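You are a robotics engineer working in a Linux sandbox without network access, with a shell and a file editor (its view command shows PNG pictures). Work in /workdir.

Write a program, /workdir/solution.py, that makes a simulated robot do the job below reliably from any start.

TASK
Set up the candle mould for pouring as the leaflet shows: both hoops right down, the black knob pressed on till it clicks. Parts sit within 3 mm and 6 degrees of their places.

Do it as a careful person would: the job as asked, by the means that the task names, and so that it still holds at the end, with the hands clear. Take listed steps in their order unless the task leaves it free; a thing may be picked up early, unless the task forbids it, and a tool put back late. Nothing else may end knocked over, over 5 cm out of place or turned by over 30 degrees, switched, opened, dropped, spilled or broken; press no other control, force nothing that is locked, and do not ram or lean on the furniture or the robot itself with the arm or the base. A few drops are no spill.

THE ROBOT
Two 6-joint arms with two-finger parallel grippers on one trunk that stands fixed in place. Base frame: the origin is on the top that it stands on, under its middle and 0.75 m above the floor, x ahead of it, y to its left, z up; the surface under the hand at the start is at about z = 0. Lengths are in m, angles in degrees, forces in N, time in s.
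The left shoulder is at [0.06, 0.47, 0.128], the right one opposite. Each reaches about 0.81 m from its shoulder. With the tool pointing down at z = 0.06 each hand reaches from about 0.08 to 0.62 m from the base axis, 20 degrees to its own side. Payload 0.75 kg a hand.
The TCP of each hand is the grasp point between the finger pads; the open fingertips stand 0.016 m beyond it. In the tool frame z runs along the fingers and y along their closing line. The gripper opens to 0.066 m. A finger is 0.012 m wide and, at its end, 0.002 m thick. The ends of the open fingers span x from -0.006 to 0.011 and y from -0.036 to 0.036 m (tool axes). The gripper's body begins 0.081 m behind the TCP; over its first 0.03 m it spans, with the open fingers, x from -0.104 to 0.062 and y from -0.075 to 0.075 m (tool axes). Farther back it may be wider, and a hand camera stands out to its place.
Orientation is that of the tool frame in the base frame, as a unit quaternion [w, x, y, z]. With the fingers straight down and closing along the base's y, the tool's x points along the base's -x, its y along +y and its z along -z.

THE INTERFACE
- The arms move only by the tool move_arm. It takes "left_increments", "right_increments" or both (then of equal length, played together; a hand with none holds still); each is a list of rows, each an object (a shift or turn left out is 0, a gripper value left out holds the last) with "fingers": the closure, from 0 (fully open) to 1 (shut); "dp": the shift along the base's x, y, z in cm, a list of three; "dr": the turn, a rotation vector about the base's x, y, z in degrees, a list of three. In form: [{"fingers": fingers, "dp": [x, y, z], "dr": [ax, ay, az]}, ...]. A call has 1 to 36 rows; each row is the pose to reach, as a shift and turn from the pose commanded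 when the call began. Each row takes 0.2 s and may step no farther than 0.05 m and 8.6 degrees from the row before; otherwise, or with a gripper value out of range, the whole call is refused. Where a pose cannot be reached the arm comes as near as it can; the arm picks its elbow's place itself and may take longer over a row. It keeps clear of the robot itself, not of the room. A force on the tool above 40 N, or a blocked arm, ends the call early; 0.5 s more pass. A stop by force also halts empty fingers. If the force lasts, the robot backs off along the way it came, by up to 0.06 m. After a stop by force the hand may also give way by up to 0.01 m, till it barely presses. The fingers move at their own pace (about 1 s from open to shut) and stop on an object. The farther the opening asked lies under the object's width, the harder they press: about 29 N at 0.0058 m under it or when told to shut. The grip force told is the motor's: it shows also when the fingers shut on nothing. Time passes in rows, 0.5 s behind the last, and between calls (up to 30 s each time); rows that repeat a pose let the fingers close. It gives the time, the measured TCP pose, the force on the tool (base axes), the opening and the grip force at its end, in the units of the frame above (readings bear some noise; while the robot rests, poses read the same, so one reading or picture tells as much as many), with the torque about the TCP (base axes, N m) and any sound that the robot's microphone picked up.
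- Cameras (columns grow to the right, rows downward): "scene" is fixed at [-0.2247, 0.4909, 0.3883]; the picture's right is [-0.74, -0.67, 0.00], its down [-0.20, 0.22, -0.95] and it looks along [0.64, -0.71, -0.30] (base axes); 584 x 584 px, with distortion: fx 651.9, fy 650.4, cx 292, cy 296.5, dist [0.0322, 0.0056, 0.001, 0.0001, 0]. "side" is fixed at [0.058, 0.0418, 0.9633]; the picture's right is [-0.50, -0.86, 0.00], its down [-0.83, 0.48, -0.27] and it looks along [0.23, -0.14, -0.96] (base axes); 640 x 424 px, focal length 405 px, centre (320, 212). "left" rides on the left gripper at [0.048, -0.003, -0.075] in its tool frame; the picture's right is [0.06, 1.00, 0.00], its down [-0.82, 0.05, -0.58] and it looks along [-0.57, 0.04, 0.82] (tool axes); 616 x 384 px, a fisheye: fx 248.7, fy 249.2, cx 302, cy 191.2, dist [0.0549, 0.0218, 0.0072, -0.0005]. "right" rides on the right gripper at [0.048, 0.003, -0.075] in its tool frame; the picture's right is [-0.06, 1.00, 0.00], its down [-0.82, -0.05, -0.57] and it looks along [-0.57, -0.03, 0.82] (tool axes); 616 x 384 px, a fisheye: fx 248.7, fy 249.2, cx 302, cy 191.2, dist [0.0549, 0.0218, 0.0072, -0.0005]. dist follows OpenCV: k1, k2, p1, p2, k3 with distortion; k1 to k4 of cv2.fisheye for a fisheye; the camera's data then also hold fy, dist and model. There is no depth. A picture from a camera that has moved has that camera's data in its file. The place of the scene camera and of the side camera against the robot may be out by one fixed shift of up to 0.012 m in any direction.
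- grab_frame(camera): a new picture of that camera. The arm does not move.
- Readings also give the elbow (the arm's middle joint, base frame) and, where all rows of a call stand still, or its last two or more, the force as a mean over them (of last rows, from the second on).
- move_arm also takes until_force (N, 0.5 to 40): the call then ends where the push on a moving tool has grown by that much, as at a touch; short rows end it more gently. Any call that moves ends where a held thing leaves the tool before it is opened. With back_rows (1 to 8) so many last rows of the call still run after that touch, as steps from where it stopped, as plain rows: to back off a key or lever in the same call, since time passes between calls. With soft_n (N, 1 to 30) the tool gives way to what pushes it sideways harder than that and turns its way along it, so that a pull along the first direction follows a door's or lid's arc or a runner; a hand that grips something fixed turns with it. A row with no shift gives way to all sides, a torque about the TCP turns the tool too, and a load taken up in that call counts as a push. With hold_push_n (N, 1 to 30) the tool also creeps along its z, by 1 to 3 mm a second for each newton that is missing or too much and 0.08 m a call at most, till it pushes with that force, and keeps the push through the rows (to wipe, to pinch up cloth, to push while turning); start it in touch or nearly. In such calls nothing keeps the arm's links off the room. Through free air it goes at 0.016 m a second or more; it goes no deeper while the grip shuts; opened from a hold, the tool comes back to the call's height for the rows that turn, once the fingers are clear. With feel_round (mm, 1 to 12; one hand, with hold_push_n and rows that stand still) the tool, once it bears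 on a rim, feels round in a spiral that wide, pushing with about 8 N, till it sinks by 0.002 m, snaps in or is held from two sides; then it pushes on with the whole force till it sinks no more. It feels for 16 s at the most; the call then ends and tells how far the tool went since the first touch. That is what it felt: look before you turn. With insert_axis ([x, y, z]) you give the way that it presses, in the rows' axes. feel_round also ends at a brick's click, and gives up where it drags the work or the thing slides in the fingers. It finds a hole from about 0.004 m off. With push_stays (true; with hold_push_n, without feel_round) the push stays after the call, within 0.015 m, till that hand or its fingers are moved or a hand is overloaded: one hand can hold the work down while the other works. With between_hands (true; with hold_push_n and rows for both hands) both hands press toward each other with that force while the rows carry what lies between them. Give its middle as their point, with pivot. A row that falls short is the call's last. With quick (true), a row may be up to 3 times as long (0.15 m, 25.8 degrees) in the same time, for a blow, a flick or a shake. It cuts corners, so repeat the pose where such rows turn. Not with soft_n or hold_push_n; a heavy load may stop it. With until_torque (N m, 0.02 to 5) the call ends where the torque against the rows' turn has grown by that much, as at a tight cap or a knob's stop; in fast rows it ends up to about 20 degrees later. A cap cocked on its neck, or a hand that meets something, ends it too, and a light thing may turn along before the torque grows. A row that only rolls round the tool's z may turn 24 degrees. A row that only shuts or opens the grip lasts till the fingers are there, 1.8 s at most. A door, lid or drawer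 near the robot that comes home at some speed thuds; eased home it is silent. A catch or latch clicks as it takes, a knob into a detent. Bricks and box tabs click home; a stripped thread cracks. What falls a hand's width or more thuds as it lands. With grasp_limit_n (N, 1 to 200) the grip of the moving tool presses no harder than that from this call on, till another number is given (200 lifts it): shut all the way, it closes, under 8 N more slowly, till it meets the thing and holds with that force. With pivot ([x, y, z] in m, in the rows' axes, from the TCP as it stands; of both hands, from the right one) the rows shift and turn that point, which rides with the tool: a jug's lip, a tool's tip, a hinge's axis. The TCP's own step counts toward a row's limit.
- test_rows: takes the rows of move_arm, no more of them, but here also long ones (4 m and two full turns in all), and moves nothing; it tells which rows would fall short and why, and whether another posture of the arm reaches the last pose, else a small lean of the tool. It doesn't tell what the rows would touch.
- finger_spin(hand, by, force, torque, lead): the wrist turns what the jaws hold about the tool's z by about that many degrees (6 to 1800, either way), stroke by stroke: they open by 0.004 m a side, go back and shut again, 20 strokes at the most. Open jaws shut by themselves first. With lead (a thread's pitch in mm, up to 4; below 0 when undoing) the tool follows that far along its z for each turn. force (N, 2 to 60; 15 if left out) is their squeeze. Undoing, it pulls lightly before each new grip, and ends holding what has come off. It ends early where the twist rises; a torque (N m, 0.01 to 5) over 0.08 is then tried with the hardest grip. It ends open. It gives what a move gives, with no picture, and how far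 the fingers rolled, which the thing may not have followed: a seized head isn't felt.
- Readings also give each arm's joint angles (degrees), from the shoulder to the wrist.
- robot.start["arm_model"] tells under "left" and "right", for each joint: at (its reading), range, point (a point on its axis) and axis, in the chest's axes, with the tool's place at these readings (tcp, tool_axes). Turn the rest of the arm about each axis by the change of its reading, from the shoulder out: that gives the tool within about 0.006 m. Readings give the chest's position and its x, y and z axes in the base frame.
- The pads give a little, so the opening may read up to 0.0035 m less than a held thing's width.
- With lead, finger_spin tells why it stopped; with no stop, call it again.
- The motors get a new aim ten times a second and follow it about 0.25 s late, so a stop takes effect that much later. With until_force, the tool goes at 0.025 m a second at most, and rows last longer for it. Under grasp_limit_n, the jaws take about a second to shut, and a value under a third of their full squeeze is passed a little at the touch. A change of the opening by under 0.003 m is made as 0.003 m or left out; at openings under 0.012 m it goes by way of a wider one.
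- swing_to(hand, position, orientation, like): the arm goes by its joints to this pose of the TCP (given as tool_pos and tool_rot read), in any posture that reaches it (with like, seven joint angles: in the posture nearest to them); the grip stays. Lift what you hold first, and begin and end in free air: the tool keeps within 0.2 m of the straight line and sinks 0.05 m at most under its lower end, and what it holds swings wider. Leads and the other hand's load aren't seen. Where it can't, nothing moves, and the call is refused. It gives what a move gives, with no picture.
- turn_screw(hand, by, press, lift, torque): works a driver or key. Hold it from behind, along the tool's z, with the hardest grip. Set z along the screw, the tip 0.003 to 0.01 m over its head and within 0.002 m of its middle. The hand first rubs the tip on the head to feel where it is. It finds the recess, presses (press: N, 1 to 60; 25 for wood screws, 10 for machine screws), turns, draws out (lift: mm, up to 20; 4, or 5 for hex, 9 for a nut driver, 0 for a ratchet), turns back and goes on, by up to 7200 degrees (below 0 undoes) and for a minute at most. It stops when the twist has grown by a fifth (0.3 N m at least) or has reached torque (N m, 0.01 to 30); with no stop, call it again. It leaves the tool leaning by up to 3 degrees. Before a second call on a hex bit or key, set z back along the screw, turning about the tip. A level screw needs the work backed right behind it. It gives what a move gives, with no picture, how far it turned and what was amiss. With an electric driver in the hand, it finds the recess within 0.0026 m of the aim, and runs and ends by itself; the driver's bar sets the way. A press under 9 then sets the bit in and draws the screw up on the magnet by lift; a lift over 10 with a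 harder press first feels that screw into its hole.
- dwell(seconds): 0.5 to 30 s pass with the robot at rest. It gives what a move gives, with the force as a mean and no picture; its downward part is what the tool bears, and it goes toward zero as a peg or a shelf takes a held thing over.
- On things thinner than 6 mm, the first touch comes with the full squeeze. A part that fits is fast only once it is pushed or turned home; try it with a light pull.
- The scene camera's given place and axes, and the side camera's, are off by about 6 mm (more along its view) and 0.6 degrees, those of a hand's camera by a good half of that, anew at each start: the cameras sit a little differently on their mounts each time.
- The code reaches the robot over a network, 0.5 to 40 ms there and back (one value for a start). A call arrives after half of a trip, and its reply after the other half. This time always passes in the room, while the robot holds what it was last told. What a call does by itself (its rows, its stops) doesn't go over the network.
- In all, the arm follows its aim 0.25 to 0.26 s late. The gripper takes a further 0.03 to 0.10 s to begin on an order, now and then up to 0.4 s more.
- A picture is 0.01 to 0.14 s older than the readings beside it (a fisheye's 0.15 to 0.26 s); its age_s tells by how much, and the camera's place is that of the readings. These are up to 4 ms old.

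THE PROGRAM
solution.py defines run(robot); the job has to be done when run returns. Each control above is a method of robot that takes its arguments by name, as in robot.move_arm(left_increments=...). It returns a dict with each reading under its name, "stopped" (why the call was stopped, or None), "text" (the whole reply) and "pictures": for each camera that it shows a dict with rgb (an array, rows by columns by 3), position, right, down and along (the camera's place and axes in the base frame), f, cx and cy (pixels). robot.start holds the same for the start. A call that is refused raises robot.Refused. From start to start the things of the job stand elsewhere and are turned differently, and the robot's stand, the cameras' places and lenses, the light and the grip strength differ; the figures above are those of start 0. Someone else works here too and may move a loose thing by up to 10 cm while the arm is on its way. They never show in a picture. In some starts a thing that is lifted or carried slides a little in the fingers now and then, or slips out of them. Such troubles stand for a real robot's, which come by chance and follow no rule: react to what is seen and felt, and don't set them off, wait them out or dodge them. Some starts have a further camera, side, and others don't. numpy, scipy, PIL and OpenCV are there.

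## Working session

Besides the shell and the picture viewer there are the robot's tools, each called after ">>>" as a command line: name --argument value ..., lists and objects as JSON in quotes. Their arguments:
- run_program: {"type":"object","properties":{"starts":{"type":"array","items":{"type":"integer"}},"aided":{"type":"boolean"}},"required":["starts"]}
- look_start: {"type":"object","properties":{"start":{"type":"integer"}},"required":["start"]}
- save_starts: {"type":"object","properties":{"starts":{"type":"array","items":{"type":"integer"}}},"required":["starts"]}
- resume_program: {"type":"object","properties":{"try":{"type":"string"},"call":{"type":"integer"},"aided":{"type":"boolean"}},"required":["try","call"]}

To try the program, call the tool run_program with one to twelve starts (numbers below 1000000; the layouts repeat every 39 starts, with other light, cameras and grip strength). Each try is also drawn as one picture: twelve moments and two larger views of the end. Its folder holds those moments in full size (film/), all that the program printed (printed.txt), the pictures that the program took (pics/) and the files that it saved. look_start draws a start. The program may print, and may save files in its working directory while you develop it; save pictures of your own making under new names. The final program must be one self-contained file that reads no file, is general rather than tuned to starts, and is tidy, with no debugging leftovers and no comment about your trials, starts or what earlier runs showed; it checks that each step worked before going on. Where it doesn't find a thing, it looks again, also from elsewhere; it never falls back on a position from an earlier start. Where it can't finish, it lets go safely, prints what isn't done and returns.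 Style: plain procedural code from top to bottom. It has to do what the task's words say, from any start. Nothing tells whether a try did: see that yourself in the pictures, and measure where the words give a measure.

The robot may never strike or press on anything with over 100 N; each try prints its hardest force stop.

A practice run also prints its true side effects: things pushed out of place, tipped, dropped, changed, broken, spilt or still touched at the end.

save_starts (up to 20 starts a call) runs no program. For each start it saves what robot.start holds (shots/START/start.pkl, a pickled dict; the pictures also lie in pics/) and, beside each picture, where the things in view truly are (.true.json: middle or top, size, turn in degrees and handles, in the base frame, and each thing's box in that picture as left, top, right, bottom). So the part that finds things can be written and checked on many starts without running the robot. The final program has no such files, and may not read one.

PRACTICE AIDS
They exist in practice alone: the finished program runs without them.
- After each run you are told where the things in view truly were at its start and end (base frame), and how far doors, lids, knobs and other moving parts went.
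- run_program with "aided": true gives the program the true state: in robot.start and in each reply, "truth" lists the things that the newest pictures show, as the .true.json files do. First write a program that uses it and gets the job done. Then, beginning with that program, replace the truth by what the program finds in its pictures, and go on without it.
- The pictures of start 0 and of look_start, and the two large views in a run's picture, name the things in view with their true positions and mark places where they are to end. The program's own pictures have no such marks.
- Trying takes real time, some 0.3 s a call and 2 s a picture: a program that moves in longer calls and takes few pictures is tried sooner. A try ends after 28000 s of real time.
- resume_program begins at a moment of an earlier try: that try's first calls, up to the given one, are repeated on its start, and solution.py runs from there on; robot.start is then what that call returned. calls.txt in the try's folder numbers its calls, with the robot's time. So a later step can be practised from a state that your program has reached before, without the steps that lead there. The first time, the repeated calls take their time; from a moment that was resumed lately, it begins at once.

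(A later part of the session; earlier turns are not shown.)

```bash
cd /workdir; cat src/e_plan.py src/x_run.py src/z_dev.py
```

```text
# ---------------------------------------------------------------- planning

# For each part, heights of its foot in mm: where it is clear of the mould, where it meets the rim that it has
# to pass, the stages that it is lowered by and where it rests; and the yaws that it may have, if it shows one.
SEATS = {"pin": dict(clear=42, rim=25, stages=[12.5], rest=15),
         "first half": dict(clear=47, rim=35, stages=[30, 22.5], rest=25, yaws=[-90]),
         "second half": dict(clear=47, rim=35, stages=[30, 22.5], rest=25, yaws=[90]),
         "large hoop": dict(clear=188, rim=125, stages=[119, 105, 91, 81, 70], rest=35),
         "small hoop": dict(clear=188, rim=125, stages=[119, 107, 95, 83], rest=86.5),
         "collar": dict(clear=188, rim=125, stages=[119, 110], rest=113),
         "bar": dict(clear=186, rim=171, stages=[165, 153, 138], rest=141, yaws=[90, -90]),
         "knob": dict(clear=186, rim=171, stages=[165, 156], rest=157.5)}
UNGUIDED = ("bar", "knob")
DETOUR = dict.fromkeys(SHAPES, 3.0) | dict(pin=12.0)

# The hand as boxes (x from, x to, y from, y to, z from, z to); a finger's y counts from its tip.
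FINGER_BOXES = np.array([(-4, 12, 0, 4, 8, 16), (-9, 14, 0, 10, -5, 8), (-15, 17, 1, 17, -22, -5),
                         (-22, 21, 2, 26, -40, -22), (-28, 28, 5, 30, -81, -40)]) * MM
PALM_BOXES = np.array([(-104, 62, -75, 75, -150, -81), (34, 66, -20, 20, -100, -66),
                       (-50, 50, -50, 50, -240, -150)]) * MM
PAD = np.array([4.5, 0, 9]) * MM

# Each kind's radius and height (mm); the width and height at which a round one is pinched; and the greatest slant
# of a grip (degrees) with which it can still be seated.
SIZE = dict(pin=(17.3, 156), half=(23, 100), red=(28.4, 16), blue=(26.5, 16), collar=(29, 28), bar=(33.5, 14),
            knob=(10, 21))
PINCH = dict(red=(56.8, 14), blue=(53, 11), collar=(56, 17), knob=(19.8, 12))
MOST_TILT = dict(pin=85, half=10, red=10, blue=20, collar=40, bar=10, knob=20)
ALL_ROUND = np.arange(0, 360, 15)


def robot_points():
    """Points on the trunk, and on the room that each arm keeps free round its own foot."""
    def column(place, heights, radii):
        angle, z = lattice(ALL_ROUND * DEG, np.arange(0, heights[-1], 0.015)).T
        radius = np.interp(z, heights, radii)
        return np.c_[place[0] + radius * np.cos(angle), place[1] + radius * np.sin(angle), z]

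    points = [column((0, 0), [0.11, 0.12, 0.45], [0.06, 0.03, 0.03])]
    points += [column(SHOULDER[hand], [0.075, 0.13, 0.2], [0.11, 0.06, 0.06]) for hand in HANDS]
    return np.vstack(points) + ARM["right"]["errors"][6:9] - SHOULDER["right"]


def obstacles(*without):
    """Points on all that stands on the board, on the slope behind it that is kept for the leaflet, and on the robot."""
    y, z = lattice(span(0.25, 0.015), np.arange(0, 0.27, 0.015)).T
    slope = np.c_[0.203 + 0.63 * z, y, z]
    bodies = [SCENE["board"], SCENE["base"]] + [part for name, part in PARTS.items() if name not in without]
    return np.vstack([slope, robot_points()] + [surface_points(b) for b in bodies])


def hand_boxes(opening):
    return np.vstack([FINGER_BOXES + np.array([0, 0, 1, 1, 0, 0]) * opening / 2, PALM_BOXES])


def clearance(tool, opening, cloud, held=None):
    """The least gap between the hand, with what it holds, and the points."""
    X = local(tool, cloud)
    X = X[(np.abs(X[:, :2]) < 0.14).all(1) & (X[:, 2] < 0.05)]
    X[:, 1] = np.abs(X[:, 1])
    boxes = hand_boxes(opening)
    gap = norm(np.maximum(0, np.maximum(boxes[:, ::2] - X[:, None], X[:, None] - boxes[:, 1::2]))).min(initial=0.035)
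    if held:
        radius, height = np.array(SIZE[held["kind"]]) * MM
        X = local(carried(tool, held), cloud)
        if held["kind"] == "pin":
            radius = np.where(X[:, 2] > 0.03, 3 * MM, radius)
        beside, beyond = norm(X[:, :2]) - radius, np.maximum(-X[:, 2], X[:, 2] - height)
        gap = min(gap, np.hypot(np.maximum(beside, 0), np.maximum(beyond, 0)).min())
    return gap


def palm_height(tool):
    corners = np.array([(b[i], s * b[3], b[k]) for b in PALM_BOXES for i in (0, 1) for s in (-1, 1) for k in (4, 5)])
    return world(tool, corners)[:, 2].min()


def lowest_point(part):
    r, z = part["solids"][0]["profile"].T
    upness = part["R"][2, 2]
    return part["p"][2] + (z * upness - r * np.sqrt(max(0, 1 - upness ** 2))).min()


def fingertips(tool, opening):
    return world(tool, lattice([-1 * MM, 11.3 * MM], [-opening / 2, opening / 2], [15.6 * MM]))


def headroom(tool, held=None):
    """How high the hand, with what it holds, is over the mat."""
    tips = fingertips(tool, FULL_OPENING)[:, 2].min()
    return min(palm_height(tool), tips, lowest_point(carried(tool, held)) if held else np.inf) - MAT


def raised(pose, dz):
    return dict(pose, p=pose["p"] + dz * UP)


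def backed(tool, distance):
    return dict(tool, p=world(tool, [0, 0, -distance]))


def tool_for(part, held):
    """The tool's pose that gives a held part the pose of part."""
    R = part["R"] @ held["R"].T
    return dict(p=part["p"] - R @ held["p"], R=R)


def grip(kind, yaw, tilt, pinch, width, slack, cost):
    """A part's pose in the tool's axes with its point pinch between the pads, which come in width + slack apart."""
    R, pinch = upright(yaw * DEG, tilt * DEG).T, np.array(pinch) * MM
    return dict(p=PAD - R @ pinch, R=R, kind=kind, solids=SHAPES[kind], pinch=pinch, width=width * MM,
                opening=min(FULL_OPENING, (width + slack) * MM), cost=cost + max(2 * tilt, -3.5 * tilt) * DEG)


def grips(part):
    """The grips on a part, cheapest first, in groups that differ only by a turn that the part doesn't show."""
    kind, groups = part["kind"], []
    for slack, cost in ((14, 0), (8, 1.5)):
        if kind == "bar":
            groups += [[grip(kind, yaw, 0, (x, 0, z), width, slack, cost + abs(x) / 8)] for yaw in (0, 180)
                       for x, z, width in ((0, 10, 16), (-4, 10, 16), (4, 10, 16), (-22, 9, 12), (22, 9, 12))]
            groups += [[grip(kind, yaw, 0, (0, 0, 16), 16, slack, cost + 2)] for yaw in ALL_ROUND]
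        elif kind == "half" and stands(part):
            groups += [[grip(kind, yaw, 0, (8, 0, 90), 42, slack, cost)] for yaw in (0, 180)]
            groups += [[grip(kind, angle + side, tilt, rz(angle * DEG) @ (19.5, 0, 90), 3, slack, cost + 2)]
                       for angle in (0, -25, 25, -50, 50) for side in (-90, 90) for tilt in (0, 20)]
        elif kind == "half":
            slants = [(tilt * way, z) for tilt in range(55, 126, 10) for way in (1, -1) for z in (35, 50, 74)]
            groups += [[grip(kind, yaw, tilt, (x, 0, z), 46 - 3 * (z > 60), slack, cost + x / 10 + abs(50 - z) / 20)]
                       for yaw in (0, 180) for x in (2, 10.5) for tilt, z in slants]
        elif kind == "pin":
            for tilt in range(0, 81, 10):
                heights = [(156 - 64 / np.cos(tilt * DEG), 0)] if tilt < 55 else [(50, 0), (35, 0.5), (64, 1), (80, 4)]
                groups += [[grip(kind, yaw, tilt, (0, 0, z), 6, 2 * slack, cost + more) for yaw in ALL_ROUND]
                           for z, more in heights]
        else:
            width, z = PINCH[kind]
            groups += [[grip(kind, yaw, tilt, (0, 0, z + 2 * np.sin(2 * abs(tilt) * DEG)), width, slack, cost)
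                        for yaw in ALL_ROUND] for tilt in range(-30, 81, 10)]
    return sorted(groups, key=lambda group: group[0]["cost"])


def tilt_of(held):
    return np.arccos(np.clip(-held["R"][2, 2], -1, 1))


def shows_yaw(held):
    """Whether a held half has its open side toward the camera.  Only then is it seen to turn in the fingers."""
    return held["R"][0, 0] < 0


def strain(hand, poses):
    """How awkward the poses are for the arm; more so where it has balked before, and infinite out of its reach."""
    worst = 0
    for pose in poses:
        q = joints_to(hand, pose)
        if q is None or palm_height(pose) < MAT + 0.008:
            return np.inf
        balks = sum(np.abs(q - goal).max() < 8 * DEG for goal in ARM[hand]["balked"])
        q = q / DEG
        elbow = np.interp(q[2], [18, 28, 45, 150, 172], [4, 1.15, 0, 0, 1.5])
        worst = max(worst, 2 * balks + elbow + (q[3] / 45) ** 2
                    + max(0, 30 - q[4], q[4] - 110) / 15 + (q[5] / 200) ** 2 + max(0, abs(q[5]) - 150) / 8)
    return worst


def pose_cost(hand, poses, opening, cloud):
    """How awkward and how crowded the poses are for a hand; the first is the lowest."""
    tips = fingertips(poses[0], opening)
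    cost = strain(hand, poses) if (tips[:, 2] > ground(tips[:, :2])).all() else np.inf
    gap = min(clearance(pose, opening, cloud) for pose in poses) if cost < np.inf else 0
    return cost + 3 * max(0, 1 - gap / 0.018) ** 2 + (4 * MM / gap) ** 2 if gap > 1.5 * MM else np.inf


def lifted(hand, pose, z):
    """The pose at another height, drawn toward the shoulder as far as the arm's reach asks; None if that fails."""
    back = ARM[hand]["errors"][6:8] - pose["p"][:2]
    for share in np.arange(0, 0.45, 0.03):
        moved = dict(p=np.r_[pose["p"][:2] + share * back, z], R=pose["R"])
        q = joints_to(hand, moved)
        if q is not None and q[2] > 25 * DEG:
            return moved
    return None


def ways_between(hand, start, goal):
    """Lists of waypoints that go up, across (round about, perhaps) and down; short and low ones first."""
    way = goal["p"] - start["p"] + 1e-9
    side = np.cross(UP, way) / norm(way[:2])
    lowest = 0 if ARM[hand]["holds"] or norm(way[:2]) < 0.04 else 0.15
    ups, downs = ([pose for pose in [end] + [lifted(hand, end, z) for z in np.arange(end["p"][2] + 0.025, 0.335, 0.025)]
                   if pose and pose["p"][2] > lowest] for end in (start, goal))
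    halfway = tool_at(ARM[hand]["errors"], (ARM[hand]["q"] + joints_to(hand, goal)) / 2)["R"]
    bends = [[lifted(hand, dict(p=start["p"] + way / 2 + bend * side, R=halfway), z)]
             for bend in (0, -0.06, 0.06, -0.12, 0.12, -0.2, 0.2) for z in np.arange(0.05, 0.335, 0.04) if z > lowest]
    ways = [[start, up] + bend + [down, goal] for up in ups for down in downs for bend in [[]] + bends if all(bend)]

    def effort(poses):
        p = np.array([pose["p"] for pose in poses])
        return norm(np.diff(p, axis=0)) @ (0.4 + p[1:, 2] + p[:-1, 2]) + 0.01 * len(p)
    return sorted(ways, key=effort)


def route(hand, goal, opening):
    """Waypoints on a clear way to a tool pose.  Near its ends the way may be as tight as they are."""
    arm, cloud, start = ARM[hand], obstacles(), tool_of(hand)
    if joints_to(hand, goal) is None:
        raise RuntimeError(f"the {hand} hand can't reach {goal['p'].round(3)}")

    def gap(tool):
        return min(clearance(tool, opening, cloud, arm["holds"]), headroom(tool, arm["holds"]))

    def leeway(a, b):
        q = [arm["q"] if pose is start else joints_to(hand, pose) for pose in (a, b)]
        tools = [tool_at(arm["errors"], q) for q in joint_path(hand, *q, 0.015)]
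        gaps = [(gap(tool), min(tight + 0.2 * norm(tool["p"] - p) for p, tight in ends)) for tool in tools]
        return min((gap for gap, enough in gaps if gap < enough), default=np.inf)

    ends = [(pose["p"], gap(pose) - 0.3 * abs(gap(pose)) - 0.001) for pose in (start, goal)]
    ways, leeways = ways_between(hand, start, goal), {}
    for margin in (0.02, 0.01, 0.005, 0.002):
        for poses in ways:
            legs = [(a, b) for a, b in zip(poses, poses[1:]) if a is not b]
            for a, b in sorted(legs, key=lambda leg: (id(leg[0]), id(leg[1])) not in leeways):
                if (id(a), id(b)) not in leeways:
                    leeways[id(a), id(b)] = leeway(a, b)
                if leeways[id(a), id(b)] < margin:
                    break
            else:
                return [b for _, b in legs]
    raise RuntimeError(f"the {hand} hand finds no clear way")


def viewpoint(hand, point, back, height, swing=0.0):
    """A tool pose from which the camera looks at a point from the side of its own arm."""
    away = point[:2] - ARM[hand]["errors"][6:8]
    yaw = np.arctan2(away[1], away[0]) + swing
    for more, tilt in lattice(np.arange(0, 0.4, 0.03), np.array([0, 10, 20]) * DEG):
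        pose = dict(p=np.r_[point[:2], height] - rz(yaw)[:, 0] * (back + more), R=upright(yaw, tilt))
        if strain(hand, [pose]) < 1 and clearance(pose, FULL_OPENING, obstacles()) > 0.015:
            return pose
    raise RuntimeError(f"the {hand} hand finds no place to look from")


def hover(part, held):
    """The tool's pose drawn back from its grip on a part, with the fingertips well clear of that."""
    ends = world(held, np.outer([0, SIZE[part["kind"]][1] * MM], UP))
    return backed(tool_for(part, held), max(0.045, 0.04 - ends[:, 2].min()))


def handling_cost(hand, part, held, cloud):
    """How awkward it is for a hand to take the part up, or put it down, with this grip."""
    tool = tool_for(part, held)
    return pose_cost(hand, [tool, raised(tool, 0.02), backed(tool, 0.022), hover(part, held)], held["opening"], cloud)


def cheapest(options):
    return min(options, key=lambda option: option[0])


def seat_plan(hand, name, held, cloud):
    """The best yaw at which a hand can bring the part it holds to its seat, as (cost, yaw).

    The base is at the end of the left arm's reach, so that arm seats only the pin, which doesn't stand safely.
    The second half turns the first into line with itself, so its yaw has to be sure.
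    """
    seat, options = SEATS[name], [(np.inf, 0)]
    cloud = cloud[norm(cloud[:, :2]) > 0.035]
    fit_grip = norm(held["pinch"][:2]) < 15 * MM and tilt_of(held) < (MOST_TILT[held["kind"]] + 8) * DEG
    if fit_grip and (hand == "right" or name == "pin") and (name != "second half" or shows_yaw(held)):
        for yaw in np.array(seat.get("yaws", ALL_ROUND)) * DEG:
            low, high = (tool_for(dict(p=z * MM * UP, R=rz(yaw)), held) for z in (seat["stages"][-1], seat["clear"]))
            cost = pose_cost(hand, [low, high, backed(low, 0.05)], held["opening"], cloud)
            options.append((cost + 2 * (hand == "left"), yaw))
    return cheapest(options)


def landing(place, held):
    """A part's pose as it is let go on a place.  A squat one in a slanting grip leans, to keep the hand off the mat."""
    lean = 0 if held["kind"] in ("pin", "half") else np.clip(tilt_of(held) - 30 * DEG, 0, 28 * DEG)
    axis = np.cross(UP, tool_for(place, held)["R"][:, 2])
    part = dict(place, R=turn(lean * axis / (norm(axis) + 1e-9)) @ place["R"])
    return raised(part, MAT - surface_points(part)[:, 2].min())


def detours(held):
    """How often a part must be put down if this grip can't seat it: twice for a half that it can't even stand up."""
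    return 2 if held["kind"] == "half" and palm_height(tool_for(dict(p=0 * UP, R=np.eye(3)), held)) < 0.012 else 1


def take_plan(name, part, cloud, hands, most_detours):
    """The best hand and grip for a part, as (cost, hand, grip); one that can't seat it costs detours."""
    best = (np.inf, None, None)
    for group in grips(part):
        detour = DETOUR[part["kind"]] * detours(group[0]) ** 2 if detours(group[0]) <= most_detours else np.inf
        for hand in hands:
            if group[0]["cost"] < best[0]:
                cost, held = cheapest((handling_cost(hand, part, held, cloud), held) for held in group)
                if cost + held["cost"] < best[0]:
                    cost += held["cost"] + min(seat_plan(hand, name, held, cloud)[0], detour)
                    best = cheapest([best, (cost, hand, held)])
    return best


def can_take(name, cloud):
    return take_plan(name, PARTS[name], cloud, HANDS, 2)[0] < np.inf


def first_to_take(name):
    """The part itself, or a loose neighbour that has to be moved before a hand can get at it."""
    if not can_take(name, obstacles(name)):
        for other in neighbours(name):
            if can_take(name, obstacles(name, other)) and can_take(other, obstacles(other)):
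                return other
    return name


def lying_as_held(held):
    """A long part at rest on its side, rolled so that the hand that holds it is above."""
    down = held["R"][2]
    if held["kind"] == "half":
        return resting("half", 90 if down[0] > 0 else -90)
    model = resting("pin", LEANS["pin"][0])
    return dict(model, R=model["R"] @ rz(-np.arctan2(down[1], down[0])))


def best_place(hand, held, model, due):
    """Where to rest a held part as the model does: good to take it up again, and away from the part that is due."""
    name, kind, cloud, best = held["name"], held["kind"], obstacles(), (np.inf, None)
    points, tree = surface_points(model), cKDTree(cloud[:, :2])
    spots = lattice(np.arange(-0.12, 0.16, 0.02), span(0.34, 0.02))
    spots = spots[(tree.query(spots)[0] > SIZE[kind][0] * MM + 0.018) & (np.abs(spots).max(1) > 0.08)]
    if due in PARTS:
        spots = spots[norm(spots - middle(PARTS[due])[:2]) > 0.14]
    reach = np.max([norm(spots - ARM[h]["errors"][6:8]) for h in (hand, "right")], 0)
    slant, more = np.sin(tilt_of(held)) * stands(model), int(kind == "half" and not stands(model))
    for tried, spot in enumerate(spots[np.argsort(np.abs(reach - 0.4 - 0.1 * slant))]):
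        options = []
        for yaw in ALL_ROUND * DEG:
            frame = dict(p=np.r_[spot, MAT], R=rz(yaw))
            place, under = carried(frame, model), world(frame, points)[:, :2]
            if on_mat(under, 0).all() and tree.query(under)[0].min() > 0.015:
                options.append((handling_cost(hand, landing(place, held), held, cloud), place))
        for cost, place in sorted(options, key=lambda option: option[0])[:1 if kind in RINGS and stands(model) else 8]:
            if cost < best[0]:
                best = cheapest([best, (cost + take_plan(name, place, cloud, ["right"], more)[0], place)])
        if best[0] < (1 if stands(model) else 5) + 3 * more + 0.04 * tried:
            break
    return best[1]


def rest_plan(hand, held, due):
    """Where a hand should put its part: upright if it can, but a pin that is held from the side is laid down."""
    sideways = held["kind"] in ("pin", "half") and np.sin(tilt_of(held)) > 0.8
    models = [] if sideways and (held["kind"] == "pin" or detours(held) > 1) else [resting(held["kind"], 0)]
    for model in models + ([lying_as_held(held)] if sideways else []):
        place = best_place(hand, held, model, due)
        if place:
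            return place
    raise LookupError("there is no place to put it")




def find_parts(robot, cams):
    """Find all the parts before a hand goes down among them.  One that doesn't show is sought again in its turn."""
    for name in reversed(KINDS):
        find(cams, name)
    for name in KINDS:
        if name not in PARTS:
            try:
                search(robot, name, 1)
            except RuntimeError as trouble:
                print(f"{name}: {trouble}")


def stand_clear(robot):
    """Put back what is still held and take both hands away."""
    for attempt in range(4):
        try:
            if attempt:
                recover(robot)
            for hand in sorted(HANDS, key=lambda hand: not ARM[hand]["holds"]):
                if ARM[hand]["holds"]:
                    put_back(robot, hand)
                retire(robot, hand)
            return
        except RuntimeError as trouble:
            print(f"clearing up: {trouble}")


def run(robot):
    """Install the parts in the leaflet's order.  The bar may turn as the knob goes on, so it is seen to once more."""
    wake(robot)
    todo = [*KINDS, "bar"]
    try:
        find_parts(robot, get_bearings(robot))
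        while todo and install(robot, todo[0]):
            todo.pop(0)
    except Exception as trouble:
        print(f"{todo[0]}: {trouble}")
    stand_clear(robot)
    print("Not done: " + ", ".join(dict.fromkeys(todo)) if todo else "The mould is set up.")
# ======== development harness (not part of the final program)
import pickle as _pk, os as _os, time as _time, copy as _copy, builtins as _bi
_LOG=[]; _HOOK=[]; _OUT=[]
_REPLAY=_os.environ.get('REPLAY')
def _note(*a):
    t=' '.join(str(x) for x in a); _OUT.append(t)
    if _REPLAY: _bi.print(t)
def print(*a):
    _note('!!',*a)
    if not _REPLAY: _bi.print('[%d]'%(len(_LOG)-1),' '.join(map(str,a)).replace('the commanded pose is now the measured one','')[:110])
def trace(tag,*a):
    for h in _HOOK: h(tag,*a)
class _Rec:
    def __init__(s,robot): s._r=robot; s.start=robot.start; s.Refused=robot.Refused; _LOG.append(('start',{},robot.start))
    def __getattr__(s,n):
        f=getattr(s._r,n)
        def call(**k):
            r=f(**k); _LOG.append((n,k,r))
            ex=[l for l in r['text'].split('\n') if not l.startswith(('t:','left_','right_','chest','left joints','right joints'))]
            if n!='grab_frame' and (ex or r['stopped']): _note('  call',len(_LOG)-1,ex)
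            return r
        return call
_run=run
def run(robot):
    t0=_time.process_time()
    try: _run(_Rec(robot))
    except Exception:
        import traceback; _note(traceback.format_exc()); print(traceback.format_exc().strip().split('\n')[-1])
    finally:
        _note('cpu %.0f s, calls %d, pictures %d'%(_time.process_time()-t0,len(_LOG)-1,_npic()))
        if not _REPLAY: _pk.dump(_LOG,open('log.pkl','wb')); open('notes.txt','w').write('\n'.join(_OUT)+'\n')
def _say(tag,*a):
    f=lambda v,k=1e3: '('+' '.join('%.1f'%(x*k) for x in v)+')'
    if tag=='settle': _note('  settle',a[0],f(a[1]))
    if tag=='register' and (a[1]['fit']<0.45 or a[2]<6 and norm(relative(a[1],a[0])['p']-a[0]['p'])>0.003): _note('  register pic%d %.2f/%.0f'%(_npic(),a[1]['fit'],a[1]['support']),f(relative(a[1],a[0])['p']-a[0]['p']))
    if tag in('fit','judge'): _note('  %s pic%d %s %.2f/%.0f'%(tag,_npic(),a[1].get('name'),a[1]['fit'],a[1]['support']),f(a[1]['p']),'moved',f(a[1]['p']-a[2]['p']),f(rotvec(a[1]['R']@a[2]['R'].T),1/DEG))
    if tag=='held':
        h=relative(a[0]['tool'],a[1]); _note('  held pic%d %s %.2f/%.0f'%(_npic(),a[1]['name'],a[1]['fit'],a[1]['support']),'at',f(a[1]['p']),'change',f(h['p']-a[2]['p']),f(rotvec(h['R']@a[2]['R'].T),1/DEG))
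    if tag=='base' and norm(a[1]['p']-SCENE['base']['p'])>0.0007: _note('  base %.2f/%.0f'%(a[1]['fit'],a[1]['support']),f(a[1]['p']))
    if tag=='take': _note('  take',a[0],'%.2f'%a[1],a[2],a[3] and 'tilt %.0f open %.0f pinch %s'%(tilt_of(a[3])/DEG,a[3]['opening']*1e3,f(a[3]['pinch'])),f(PARTS[a[0]]['p']))
    if tag=='shut': _note('  shut %.1f'%(a[1]*1e3))
    if tag=='foot': _note('  foot',a[0],f(a[1]['p']),_LOG[-1][2]['left_contact_force' if ARM['left']['holds'] else 'right_contact_force'])
    if tag=='mark':
        _note('== %s (call %d, pic %d)'%(a[0],len(_LOG)-1,_npic()))
        if not _REPLAY: _pk.dump((ARM,SCENE,PARTS,LAST_SEEN),open('mark_%d.pkl'%(len(_LOG)-1),'wb'))
def _npic(): return sum(n=='grab_frame' for n,k,r in _LOG)
def _resume(robot,path):
    a,s,p,l=_pk.load(open('/workdir/runs/'+path,'rb')); PARTS.clear(); LAST_SEEN.clear(); ARM.update(a); SCENE.update(s); PARTS.update(p); LAST_SEEN.update(l)
_HOOK.append(_say)

def standing(kind, spot, yaw=0.0):
    return dict(body(SHAPES[kind], np.r_[spot, MAT], rz(yaw)), kind=kind)
```

```bash
cd /workdir; cat src/d_find.py; cat src/a_shapes.py
```

```text
# ---------------------------------------------------------------- finding the parts

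KINDS = {"pin": "pin", "first half": "half", "second half": "half", "large hoop": "red", "small hoop": "blue",
         "collar": "collar", "bar": "bar", "knob": "knob"}
MAT_COLOUR = np.array([0.92, 1.12, 0.96])
CELL = 1.5 * MM

# Round parts seen from above: inner and outer radius and height (mm).  And the leans at which a fallen part may lie.
RINGS = dict(red=(23, 29, 12), blue=(21, 27, 12), collar=(21, 29, 24), knob=(0, 9, 13), pin=(5, 15, 15))
LEANS = dict(pin=[96, 80, 64], half=[90, -90], red=[90], blue=[90], collar=[84], bar=[], knob=[90])


def ramp(value, low, high):
    return np.clip((value - low) / (high - low), 0, 1).astype(np.float32)


def likeness(cam, kind):
    """How much each pixel looks like a part of this kind, with the mat as the standard of colour."""
    if "looks" not in cam:
        mat = cam["img"][cam["green"] > 0.9]
        img = cam["img"] * MAT_COLOUR / (np.median(mat, axis=0) if len(mat) > 500 else 110 * MAT_COLOUR)
        r, g, b = img.transpose(2, 0, 1) + 0.02
        light, tint = img.mean(2).astype(np.float32), np.ptp(img, axis=2) / (img.max(2) + 0.05)
        grey = ramp(tint, 0.3, 0.15)
        ridge = cv2.morphologyEx(b.astype(np.float32), cv2.MORPH_TOPHAT, np.ones((13, 13))) / (b + 0.1)
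        cam["looks"] = dict(red=ramp(1 - np.maximum(g, b) / r, 0.3, 0.45),
                            blue=ramp(np.minimum(1 - r / b, 2 * (1 - g / b)), 0.2, 0.4),
                            collar=grey * ramp(light, 0.9, 1.4),
                            bar=ramp(1 - b / g, 0.3, 0.5) * ramp(g / r, 0.55, 0.68) * ramp(g / r, 1.05, 0.95),
                            knob=ramp(light, 0.85, 0.6) * (1 - cam["green"]),
                            half=ramp(tint, 0.35, 0.2) * ramp(ridge, 0.05, 0.2),
                            pin=grey * (1 - cam["green"]) * ramp(light, 0.6, 0.9))
    return cam["looks"][kind]


def on_mat(spots, margin):
    low, high = np.array([MAT_X, MAT_Y]).T * MM
    return ((spots > low - margin) & (spots < high + margin)).all(-1)


def ground(spots):
    return MAT * on_mat(spots, 3 * MM)


def middle(part):
    return world(part, part["solids"][0]["mid"])


def stands(part):
    return part["R"][2, 2] > 0.9


def on_mould(part):
    return stands(part) and norm((part["p"] - SCENE["base"]["p"])[:2]) < 8 * MM


def resting(kind, lean):
    """A part that rests at the origin, its axis leaning toward x by so many degrees."""
    part = dict(body(SHAPES[kind], R=ry(lean * DEG)), kind=kind)
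    return dict(part, p=-np.r_[middle(part)[:2], surface_points(part)[:, 2].min()])


def stencil(part):
    """Weights for what a resting part covers from above, less a margin round it, and the height of that outline."""
    kind, reach = part["kind"], 43.5 * MM if stands(part) else 96 * MM
    x, y = np.meshgrid(span(reach, CELL) / MM, span(reach, CELL) / MM, indexing="ij")
    r = np.hypot(x, y)
    if not stands(part):
        rays = np.dstack([x * MM, y * MM, -10 + 0 * x]).reshape(-1, 3)
        top = (10 - 10 * cast([part], 10 * UP, rays / norm(rays)[:, None])[0] / norm(rays)).reshape(x.shape) / MM
        inside = (top > 0) & ((top < 45) | (kind != "pin"))
        beside, off = (cv2.distanceTransform(np.uint8(~mask), cv2.DIST_L2, 3) * CELL / MM for mask in (inside, top > 0))
        edge = inside & (cv2.erode(np.uint8(inside), np.ones((3, 3))) == 0)
        around, z = (off > 4) & (beside < 11), top[edge].mean()
    elif kind == "bar":
        inside, around, z = (abs(x) < 32) & (abs(y) < 5), (abs(x) < 42) & (abs(y) > 11) & (abs(y) < 17), 8
    elif kind == "half":
        inside, z = (abs(r - 19.5) < 1.6) & (x > 0), 100
        around = ((abs(abs(r - 19.5) - 5.5) < 1.5) & (x > 0)) | ((abs(r - 19.5) < 1.6) & (x < -3))
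    else:
        low, high, z = RINGS[kind]
        inside, around = (r >= low) & (r < high), ((r > high + 5) & (r < high + 11)) | (r < low - 10)
    return (inside / inside.sum() - around / around.sum()).astype(np.float32), z * MM


def candidates(cams, model, floor):
    """The places and yaws on a floor where the pictures best agree with a resting part's stencil."""
    kind, (weights, height) = model["kind"], stencil(model)
    grid = ground_grid((-0.03, 0), 0.32, 0.51, CELL)
    total, seen = 0, 0
    for cam in cams:
        looks = likeness(cam, "pin" if kind == "half" and not stands(model) else kind)
        plan, sight = plan_view(cam, looks, grid, floor + height)
        weight = sight * ramp(norm(grid - cam["p"][:2]) / cam["p"][2], 1.5, 0.5)
        total, seen = total + plan * weight, seen + weight
    merged = (total / (seen + 0.1)).astype(np.float32)
    best, yaws = np.full(merged.shape, -1.0), np.zeros(merged.shape)
    for yaw in [0] if kind in RINGS and stands(model) else range(0, 360, 12 if stands(model) else 6):
        spin = cv2.getRotationMatrix2D((len(weights) // 2,) * 2, yaw, 1)
        score = cv2.filter2D(merged, -1, cv2.warpAffine(weights, spin, weights.shape))
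        best, yaws = np.maximum(best, score), np.where(score > best, yaw * DEG, yaws)
    best *= {MAT: on_mat(grid, 0.02) & (np.abs(grid).max(2) > 0.058),
             BASE_TOP: np.abs(grid).max(2) < 0.07,
             0: ~on_mat(grid, -0.01) & (grid[..., 0] < 0.22)}[floor]
    found = []
    for _ in range(5 if stands(model) else 2):
        cell = np.unravel_index(best.argmax(), best.shape)
        for flip in [0] if stands(model) or kind == "pin" else [0, np.pi]:
            found.append((best[cell], carried(dict(p=np.r_[grid[cell], floor], R=rz(yaws[cell] + flip)), model)))
        best[norm(grid - grid[cell]) < (0.025 if stands(model) else 0.05)] = -1
    return found


def surroundings(cam=None, without=None):
    return [SCENE["board"], SCENE["base"]] + things(cam, without)


def watching(cams, point, count=3):
    """The pictures that show a point best: near it, and clear of the fingers."""
    def merit(cam):
        uv = project(cam, point + 0.02 * np.array([(1, 0, 0), (-1, 0, 0), (0, 1, 0), (0, -1, 0), (0, 0, 0)]))
        return (in_view(cam, uv) * sample(free_of_fingers(cam), uv)).mean() / norm(point - cam["p"]) ** 2
    return [cam for cam in sorted(cams, key=merit, reverse=True)[:count] if merit(cam) > 0]


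def clearly_better(part, other):
    return part["support"] > 1.12 * other["support"] and part["fit"] > 1.12 * other["fit"]


def support_of(part):
    """The point of a loose part whose height is surest, in its own axes."""
    return 13 * MM * UP if part["kind"] == "pin" else local(part, middle(part))


def fit_loose(cams, part, name=None):
    """Fit a loose part to the pictures.  It stays as it rests unless it clearly leans on something."""
    cams, others = watching(cams, middle(part)), surroundings(None, name)
    spin = 10 if part["kind"] in ("half", "bar") else 0.01
    tilt, lift = (0.05, 0.2) if len(cams) > 1 else (0.3, 1.0)
    if part["kind"] == "bar":
        tilts, lift = [6, 6], 4
    else:
        tilts = [tilt, tilt] if part["R"][2, 2] > 0.999 else [3, 0.7]
    covs = spread([*tilts, spin], [3, 3, lift], part["R"]), spread([5, 5, spin], 3, part["R"])
    level, free = (refine(cams, part, others, cov, NEAR + FINE, support_of(part)) for cov in covs)
    return free if clearly_better(free, level) else level


def settled(half):
    """A lying half as it comes to rest where it is; across the mat's edge, that is aslant."""
    centre, tips = world(half, np.array([13, 0, 46]) * MM), turn(lattice(span(12, 1.5), span(12, 1.5), [0]) * DEG)
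    points = (surface_points(half) - centre) @ tips.transpose(0, 2, 1) + centre
    lifts = (ground(points[..., :2]) - points[..., 2]).max(1)
    return turned(half, tips[lifts.argmin()], centre, lifts.min() * UP)


def fit_fallen(cams, part):
    """Fit a lying part, which may be some way off its stencil.  A pin may be propped up and a half may have rolled."""
    side, rise = part["R"][:, 1], np.arcsin(part["R"][2, 2]) / DEG
    dips = [angle for angle in span(9, 1.5) if rise - angle > -7] if part["kind"] == "pin" else [0]
    rolls = span(24, 24) if part["kind"] == "half" and part["R"][2, 0] < 0 else [0]
    if part["kind"] == "half" and not on_mat(middle(part)[:2], -0.05):
        part = settled(part)
    turns = lattice(span(6, 1.5), dips, span(8, 8) if len(rolls) > 1 else [0]) * DEG @ [UP, side, part["R"][:, 2]]
    shifts = lattice(span(6, 2), span(4, 1)) * MM @ [np.cross(side, UP), side]
    cams, pivot = watching(cams, middle(part)), world(part, support_of(part))
    guesses = [dict(part, R=part["R"] @ rz(roll * DEG)) for roll in rolls]
    fits = [fit_loose(cams, best_shift(cams, guess, surroundings(), pivot, turns, shifts)) for guess in guesses]
    return max(fits, key=lambda fit: fit["support"] * fit["fit"])


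def sureness(part, floor):
    """Over 1 for a sure find: by its colour, by how well its edges match, and by how many of them show.

    A lying half may mirror what is beside it, so that its edges hardly show; but nothing else has its colour and size.
    """
    plenty = dict(pin=200, half=200, bar=100, knob=40).get(part["kind"], 150)
    evidence = part["score"] * part["fit"] * min(1, part["support"] / plenty)
    by_colour = min(part["score"] / 0.6, part["fit"] / 0.2) if part["kind"] == "half" and not stands(part) else 0
    return max(by_colour, min(part["fit"] / 0.28, evidence / (0.125 if floor else 0.18)))


def likelier(part, other):
    """Of two readings of one thing the one with more edges matched is likelier; of two things, the closer match."""
    if norm(middle(part) - middle(other)) < 0.03 and not face_down(part) and not face_down(other):
        return part["support"] * part["fit"] > other["support"] * other["fit"]
    return part["score"] * part["fit"] ** 2 > other["score"] * other["fit"] ** 2


def neighbours(name):
    """The loose parts near a part, nearest first."""
    gaps = {other: norm(middle(part) - middle(PARTS[name])) for other, part in PARTS.items() if not on_mould(part)}
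    return [other for other in sorted(gaps, key=gaps.get) if other != name and gaps[other] < 0.14]


def known(guess):
    """Whether a candidate is where another part is known to be."""
    return any(norm((middle(guess) - middle(other))[:2]) < (0.008 if on_mould(other) else 0.02) for other in things())


def find(cams, name, least=1.0):
    """Search the pictures for a part, standing or fallen, on the mat, the base or the table.  True if found."""
    PARTS.pop(name, None)
    kind, found = KINDS[name], None
    for floor, lean in lattice([MAT, BASE_TOP, 0], [0] + LEANS[kind]):
        if found and on_mat(middle(found)[:2], 0) and (floor == 0 or (stands(found) and found["fit"] > 0.5)):
            break
        for score, guess in candidates(cams, resting(kind, lean), floor):
            if score > 0.17 and not known(guess):
                part = dict(fit_fallen(cams, guess) if lean else fit_loose(cams, guess), name=name, score=score)
                trace("candidate", name, score, part, floor, lean)
                if sureness(part, floor) > least and (not found or likelier(part, found)):
                    found = part
    if found:
        PARTS[name] = found
    return found is not None


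def find_again(cams, name, least=1.0):
    """Search for a lost part.  Whatever moved it may have moved its neighbours too, so these are checked as well."""
    if not find(cams, name, least):
        return False
    for other in neighbours(name):
        was, PARTS[other] = PARTS[other], fit_loose(cams, PARTS[other], other)
        if PARTS[other]["fit"] < 0.28 and not find(cams, other):
            PARTS[other] = was
    return True


"""Assemble the candle mould: pin, two halves, both hoops, collar, bar and knob.

All places are in the board's frame: the origin is on the table under the middle of the
mould base, x points away from the robot, y to its left and z up.  Shapes are given in mm,
everything else in metres and radians.
"""
import cv2
import numpy as np
from scipy.linalg import block_diag
from scipy.spatial import ConvexHull, cKDTree
from scipy.spatial.transform import Rotation

MM = 0.001
DEG = np.pi / 180
UP = np.array([0.0, 0.0, 1.0])


# ---------------------------------------------------------------- geometry

def rx(a):
    return np.array([[1, 0, 0], [0, np.cos(a), -np.sin(a)], [0, np.sin(a), np.cos(a)]])


def ry(a):
    return np.array([[np.cos(a), 0, np.sin(a)], [0, 1, 0], [-np.sin(a), 0, np.cos(a)]])


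def rz(a):
    return np.array([[np.cos(a), -np.sin(a), 0], [np.sin(a), np.cos(a), 0], [0, 0, 1]])


def turn(vector):
    return Rotation.from_rotvec(vector).as_matrix()


def rotvec(R):
    return Rotation.from_matrix(R).as_rotvec()


def norm(v):
    return np.linalg.norm(v, axis=-1)


def wrap(angle):
    return (angle + np.pi) % (2 * np.pi) - np.pi


def hull(points, tone, lines=()):
    """A convex solid; lines are those of its edges that show in a picture."""
    points = np.array(points, float) * MM
    mid = points.mean(0)
    return dict(planes=np.unique(ConvexHull(points).equations.round(9), axis=0), tone=tone,
                lines=list(np.array(lines, float) * MM), mid=mid, size=norm(points - mid).max())


def box(x0, x1, y0, y1, z0, z1, tone, lines=None):
    corners = [(x, y, z) for x in (x0, x1) for y in (y0, y1) for z in (z0, z1)]
    if lines is None:
        lines = [(corners[i], corners[i | b]) for i in range(8) for b in (1, 2, 4) if not i & b]
    return hull(corners, tone, lines)


def lathe(profile, tone, at=(0, 0), half=False):
    """A solid of revolution from (radius, height) pairs; a half one lies on the side of +x."""
    P = np.array(profile, float) * MM
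    low, high = P[:, 1].min(), P[:, 1].max()
    at = np.r_[at, 0] * MM
    lines = [np.array([(0, s * a[0], a[1]), (0, s * b[0], b[1])])
             for s in (-1, 1) for a, b in zip(P, np.roll(P, -1, 0)) if half]
    return dict(profile=P, lines=lines, tone=tone, at=at, half=half,
                mid=at + UP * (low + high) / 2, size=np.hypot(P[:, 0].max(), (high - low) / 2))


def body(solids, p=(0, 0, 0), R=np.eye(3)):
    return dict(solids=solids, p=np.array(p, float), R=np.array(R, float))


def world(b, X):
    return np.asarray(X) @ b["R"].T + b["p"]


def local(b, X):
    return (np.asarray(X) - b["p"]) @ b["R"]


def carried(frame, b):
    """The body b, given in the frame's axes, in the board's."""
    return dict(b, p=world(frame, b["p"]), R=frame["R"] @ b["R"])


def relative(frame, b):
    """The body b, given in the board's axes, in the frame's."""
    return dict(b, p=local(frame, b["p"]), R=frame["R"].T @ b["R"])


def turned(b, R, pivot, shift=0):
    return dict(b, R=R @ b["R"], p=pivot + R @ (b["p"] - pivot) + shift)


def lathe_hits(s, o, d):
    o = o - s["at"]
    P, Q = s["profile"], np.roll(s["profile"], -1, 0)
    dx, dy, dz = d[:, 0:1], d[:, 1:2], d[:, 2:3] + 1e-12
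    flat = P[:, 1] == Q[:, 1]
    t = (P[flat, 1] - o[2]) / dz
    r = np.hypot(o[0] + t * dx, o[1] + t * dy)
    hits = [np.where((r - P[flat, 0]) * (r - Q[flat, 0]) <= 0, t, np.inf)]
    walls = ~flat & (P[:, 0] + Q[:, 0] > 0)
    A, B = P[walls], Q[walls]
    slope = (B[:, 0] - A[:, 0]) / (B[:, 1] - A[:, 1])
    r0 = A[:, 0] + slope * (o[2] - A[:, 1])
    a = dx * dx + dy * dy - (slope * dz) ** 2 + 1e-15
    b = o[0] * dx + o[1] * dy - r0 * slope * dz
    disc = b * b - a * (o[0] ** 2 + o[1] ** 2 - r0 * r0)
    for sign in (-1, 1):
        t = (-b + sign * np.sqrt(np.maximum(disc, 0))) / a
        z = o[2] + t * dz
        hits.append(np.where((disc >= 0) & ((z - A[:, 1]) * (z - B[:, 1]) <= 0), t, np.inf))
    t = np.hstack(hits)
    t[t <= 0] = np.inf
    if s["half"]:
        t[o[0] + np.minimum(t, 99) * dx < 0] = np.inf
        cut = -o[0] / (dx + 1e-12)
        r, z = np.abs(o[1] + cut * dy), o[2] + cut * dz
        crossed = ((A[:, 1] > z) != (B[:, 1] > z)) & (r < A[:, 0] + slope * (z - A[:, 1]))
        inside = crossed.sum(1, keepdims=True) % 2 == 1
        t = np.hstack([t, np.where(inside & (cut > 0), cut, np.inf)])
    return t.min(1)


def hull_hits(s, o, d):
    n, c = s["planes"][:, :3], s["planes"][:, 3]
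    facing = d @ n.T
    t = -(n @ o + c) / np.where(facing == 0, 1e-12, facing)
    enter = np.where(facing < 0, t, 0).max(1)
    leave = np.where(facing >= 0, t, np.inf).min(1)
    return np.where(enter <= leave, enter, np.inf)


def cast(bodies, eye, rays):
    """How far each ray from the eye goes, and the tone of what it meets."""
    depth = np.full(len(rays), np.inf)
    tone = np.full(len(rays), "", dtype="U8")
    for b in bodies:
        o, d = local(b, eye), rays @ b["R"]
        for s in b["solids"]:
            v = s["mid"] - o
            along = d @ v
            near = np.flatnonzero((v @ v - along ** 2 <= (1.01 * s["size"]) ** 2) & (along > -s["size"]))
            if len(near):
                t = (hull_hits if "planes" in s else lathe_hits)(s, o, d[near])
                first = t < depth[near]
                depth[near[first]], tone[near[first]] = t[first], s["tone"]
    return depth, tone


def outline(b, eye, step):
    """Points and tangents along a body's edges and silhouettes, a viewing angle of step apart."""
    o = local(b, eye)
    points, tangents = [], []
    for s in b["solids"]:
        lines = list(s["lines"])
        gap = step * max(norm(s["mid"] - o), 0.05)
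        if "profile" in s:
            e = o - s["at"]
            for (r, z), (r1, z1) in zip(s["profile"], np.roll(s["profile"], -1, 0)):
                if r > 0:
                    n = max(8, int(2 * np.pi * r / gap))
                    a = (np.arange(n) + 0.5) * 2 * np.pi / n
                    a = a[np.cos(a) > 0] if s["half"] else a
                    points.append(np.c_[r * np.cos(a), r * np.sin(a), 0 * a + z] + s["at"])
                    tangents.append(np.c_[-np.sin(a), np.cos(a), 0 * a])
                if z1 > z and r + r1 > 0:
                    c = (r + (r1 - r) / (z1 - z) * (e[2] - z)) / (norm(e[:2]) + 1e-9)
                    for side in (-1, 1) if abs(c) < 1 else ():
                        a = np.arctan2(e[1], e[0]) + side * np.arccos(c)
                        u = np.array([np.cos(a), np.sin(a)])
                        if u[0] > 0 or not s["half"]:
                            lines.append(np.array([np.r_[r * u, z], np.r_[r1 * u, z1]]) + s["at"])
        for A, B in lines:
            length = norm(B - A)
            n = int(length / gap + 0.5)
            if n:
                points.append(A + np.outer((np.arange(n) + 0.5) / n, B - A))
                tangents.append(np.tile((B - A) / length, (n, 1)))
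    return np.vstack(points), np.vstack(tangents)


def surface_points(b):
    """Points over a body's outside, some millimetres apart."""
    points = []
    for s in b["solids"]:
        if "profile" in s:
            for A, B in zip(s["profile"], np.roll(s["profile"], -1, 0)):
                for r, z in np.linspace(A, B, int(norm(B - A) / (7 * MM)) + 1, endpoint=False):
                    a = np.linspace(-1, 1, int(r / (1.2 * MM)) + 3) * (np.pi / 2 if s["half"] else np.pi)
                    points.append(np.c_[r * np.cos(a), r * np.sin(a), 0 * a + z] + s["at"])
        elif s["tone"] != "green":
            points += [np.linspace(A, B, int(norm(B - A) / (7 * MM)) + 2) for A, B in s["lines"]]
    return world(b, np.vstack(points))


# ---------------------------------------------------------------- the kit's shapes

MAT, BASE_TOP = 9 * MM, 25 * MM
MAT_X, MAT_Y = (-148.5, 189), (-379, 379)
STANDS = [(70, 130, 24, 24, 21), (50, -225, 9, 12, 16)]
PEGS = [(-40, 138, 8.8, 18.8), (-40, 223, 8.8, 18.8), (70, 230, 2.3, 15), (50, -225, 2.8, 22)]


def loop(corners, z):
    return [((*a, z), (*b, z)) for a, b in zip(corners, corners[1:] + corners[:1])]


def board_solids():
    rim = [(MAT_X[i], MAT_Y[j]) for i, j in ((0, 0), (1, 0), (1, 1), (0, 1))]
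    solids = [box(*MAT_X, *MAT_Y, 8.5, 8.8, "green", loop(rim, 9.4))]
    for sx, sy in ((1, 1), (1, -1), (-1, 1), (-1, -1)):
        bracket = [(sx * x, sy * y) for x, y in ((61, 61), (33, 61), (33, 53), (53, 53), (53, 33), (61, 33))]
        lines = loop(bracket, 9.4) + loop(bracket, 15) + [((*c, 9.4), (*c, 15)) for c in bracket]
        solids.append(box(sx * 33, sx * 61, sy * 53, sy * 61, 9.4, 15, "wood", lines))
        solids.append(box(sx * 53, sx * 61, sy * 33, sy * 61, 9.4, 15, "wood", []))
    solids += [box(x - w, x + w, y - d, y + d, 9.4, top, "wood") for x, y, w, d, top in STANDS]
    solids += [lathe([(0, 9.4), (r, 9.4), (r, top), (0, top)], "wood", (x, y)) for x, y, r, top in PEGS]
    return solids


BOARD = board_solids()
BASE = [box(-52, 52, -52, 52, 9.4, 25, "black"),
        lathe([(23.8, 25), (31, 25), (31, 35), (25, 35), (23.8, 33)], "black"),
        lathe([(0, 25), (4.1, 25), (0, 25.01)], "hole")]
SHAPES = {
    "pin": [lathe([(0, 0), (3.55, 0), (3.55, 10), (17.3, 10), (17.3, 14), (15.5, 16), (3, 16),
                   (3, 154.5), (1.5, 156), (0, 156)], "steel")],
    "half": [lathe([(18, 0), (23, 0), (23, 60), (21, 62), (21, 100), (18, 100)], "steel", half=True)],
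    "red": [lathe([(24.8, 0), (28.4, 0), (28.4, 16), (24.8, 16), (23.4, 14.2), (23.4, 1.8)], "red")],
    "blue": [lathe([(22.9, 0), (26.5, 0), (26.5, 16), (22.9, 16), (21.5, 14.2), (21.5, 1.8)], "blue")],
    "collar": [lathe([(23, 0), (26, 0), (26, 12), (29, 28), (25.3, 28), (18, 12.5), (18, 12),
                      (21.5, 12), (21.5, 1.5)], "white")],
    "bar": [lathe([(4.5, 0), (8, 0), (8, 14), (4.5, 14), (3.4, 12.5), (3.4, 1.5)], "brass"),
            box(7.4, 33, -6, 6, 0, 6, "brass"), box(-33, -7.4, -6, 6, 0, 6, "brass")],
    "knob": [lathe([(0, 0), (9.9, 0), (9.9, 18), (7, 21), (0, 21)], "black")],
}

# One finger in the tool's axes, with y counted outward from its tip.
FINGER_EDGES = np.array([[(11.0, -0.2, 15.15), (-0.9, -0.2, 15.4)], [(-0.9, -0.2, 15.4), (-26.9, 7.0, -56.9)],
                         [(20.45, 26.7, -42.4), (10.0, 2.8, 11.05)], [(23.25, 8.65, -42.2), (24.5, 17.5, -42.9)],
                         [(13.55, 6.7, -46.8), (18.7, 7.35, -52.3)], [(14.6, 7.7, -55.9), (-2.4, 7.2, -56.1)],
                         [(1.1, 2.2, -5.8), (-18.3, 7.5, -59.4)]])
FINGER_HULLS = [np.array([(11.3, -0.4, 15.6), (-1, -0.4, 15.6), (11.3, 2, 15.6), (-1, 2, 15.6), (20, 4.5, -42),
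                          (21, 27, -42.4), (-27.2, 6.7, -57), (-27.2, 27, -57)]),
                np.array([(x, y, z) for x, z in ((20, -38), (25.5, -43), (27.5, -52), (22, -66), (22, -90),
                                                 (-27, -90), (-27, -58), (0, -40)) for y in (6, 30)])]
FINGERS = {side: [hull(points * [1, side, 1], "finger") for points in FINGER_HULLS] for side in (-1, 1)}


def finger_bodies(tool, opening):
    return [body(FINGERS[side], world(tool, [0, side * opening / 2, 0]), tool["R"]) for side in (-1, 1)]
```

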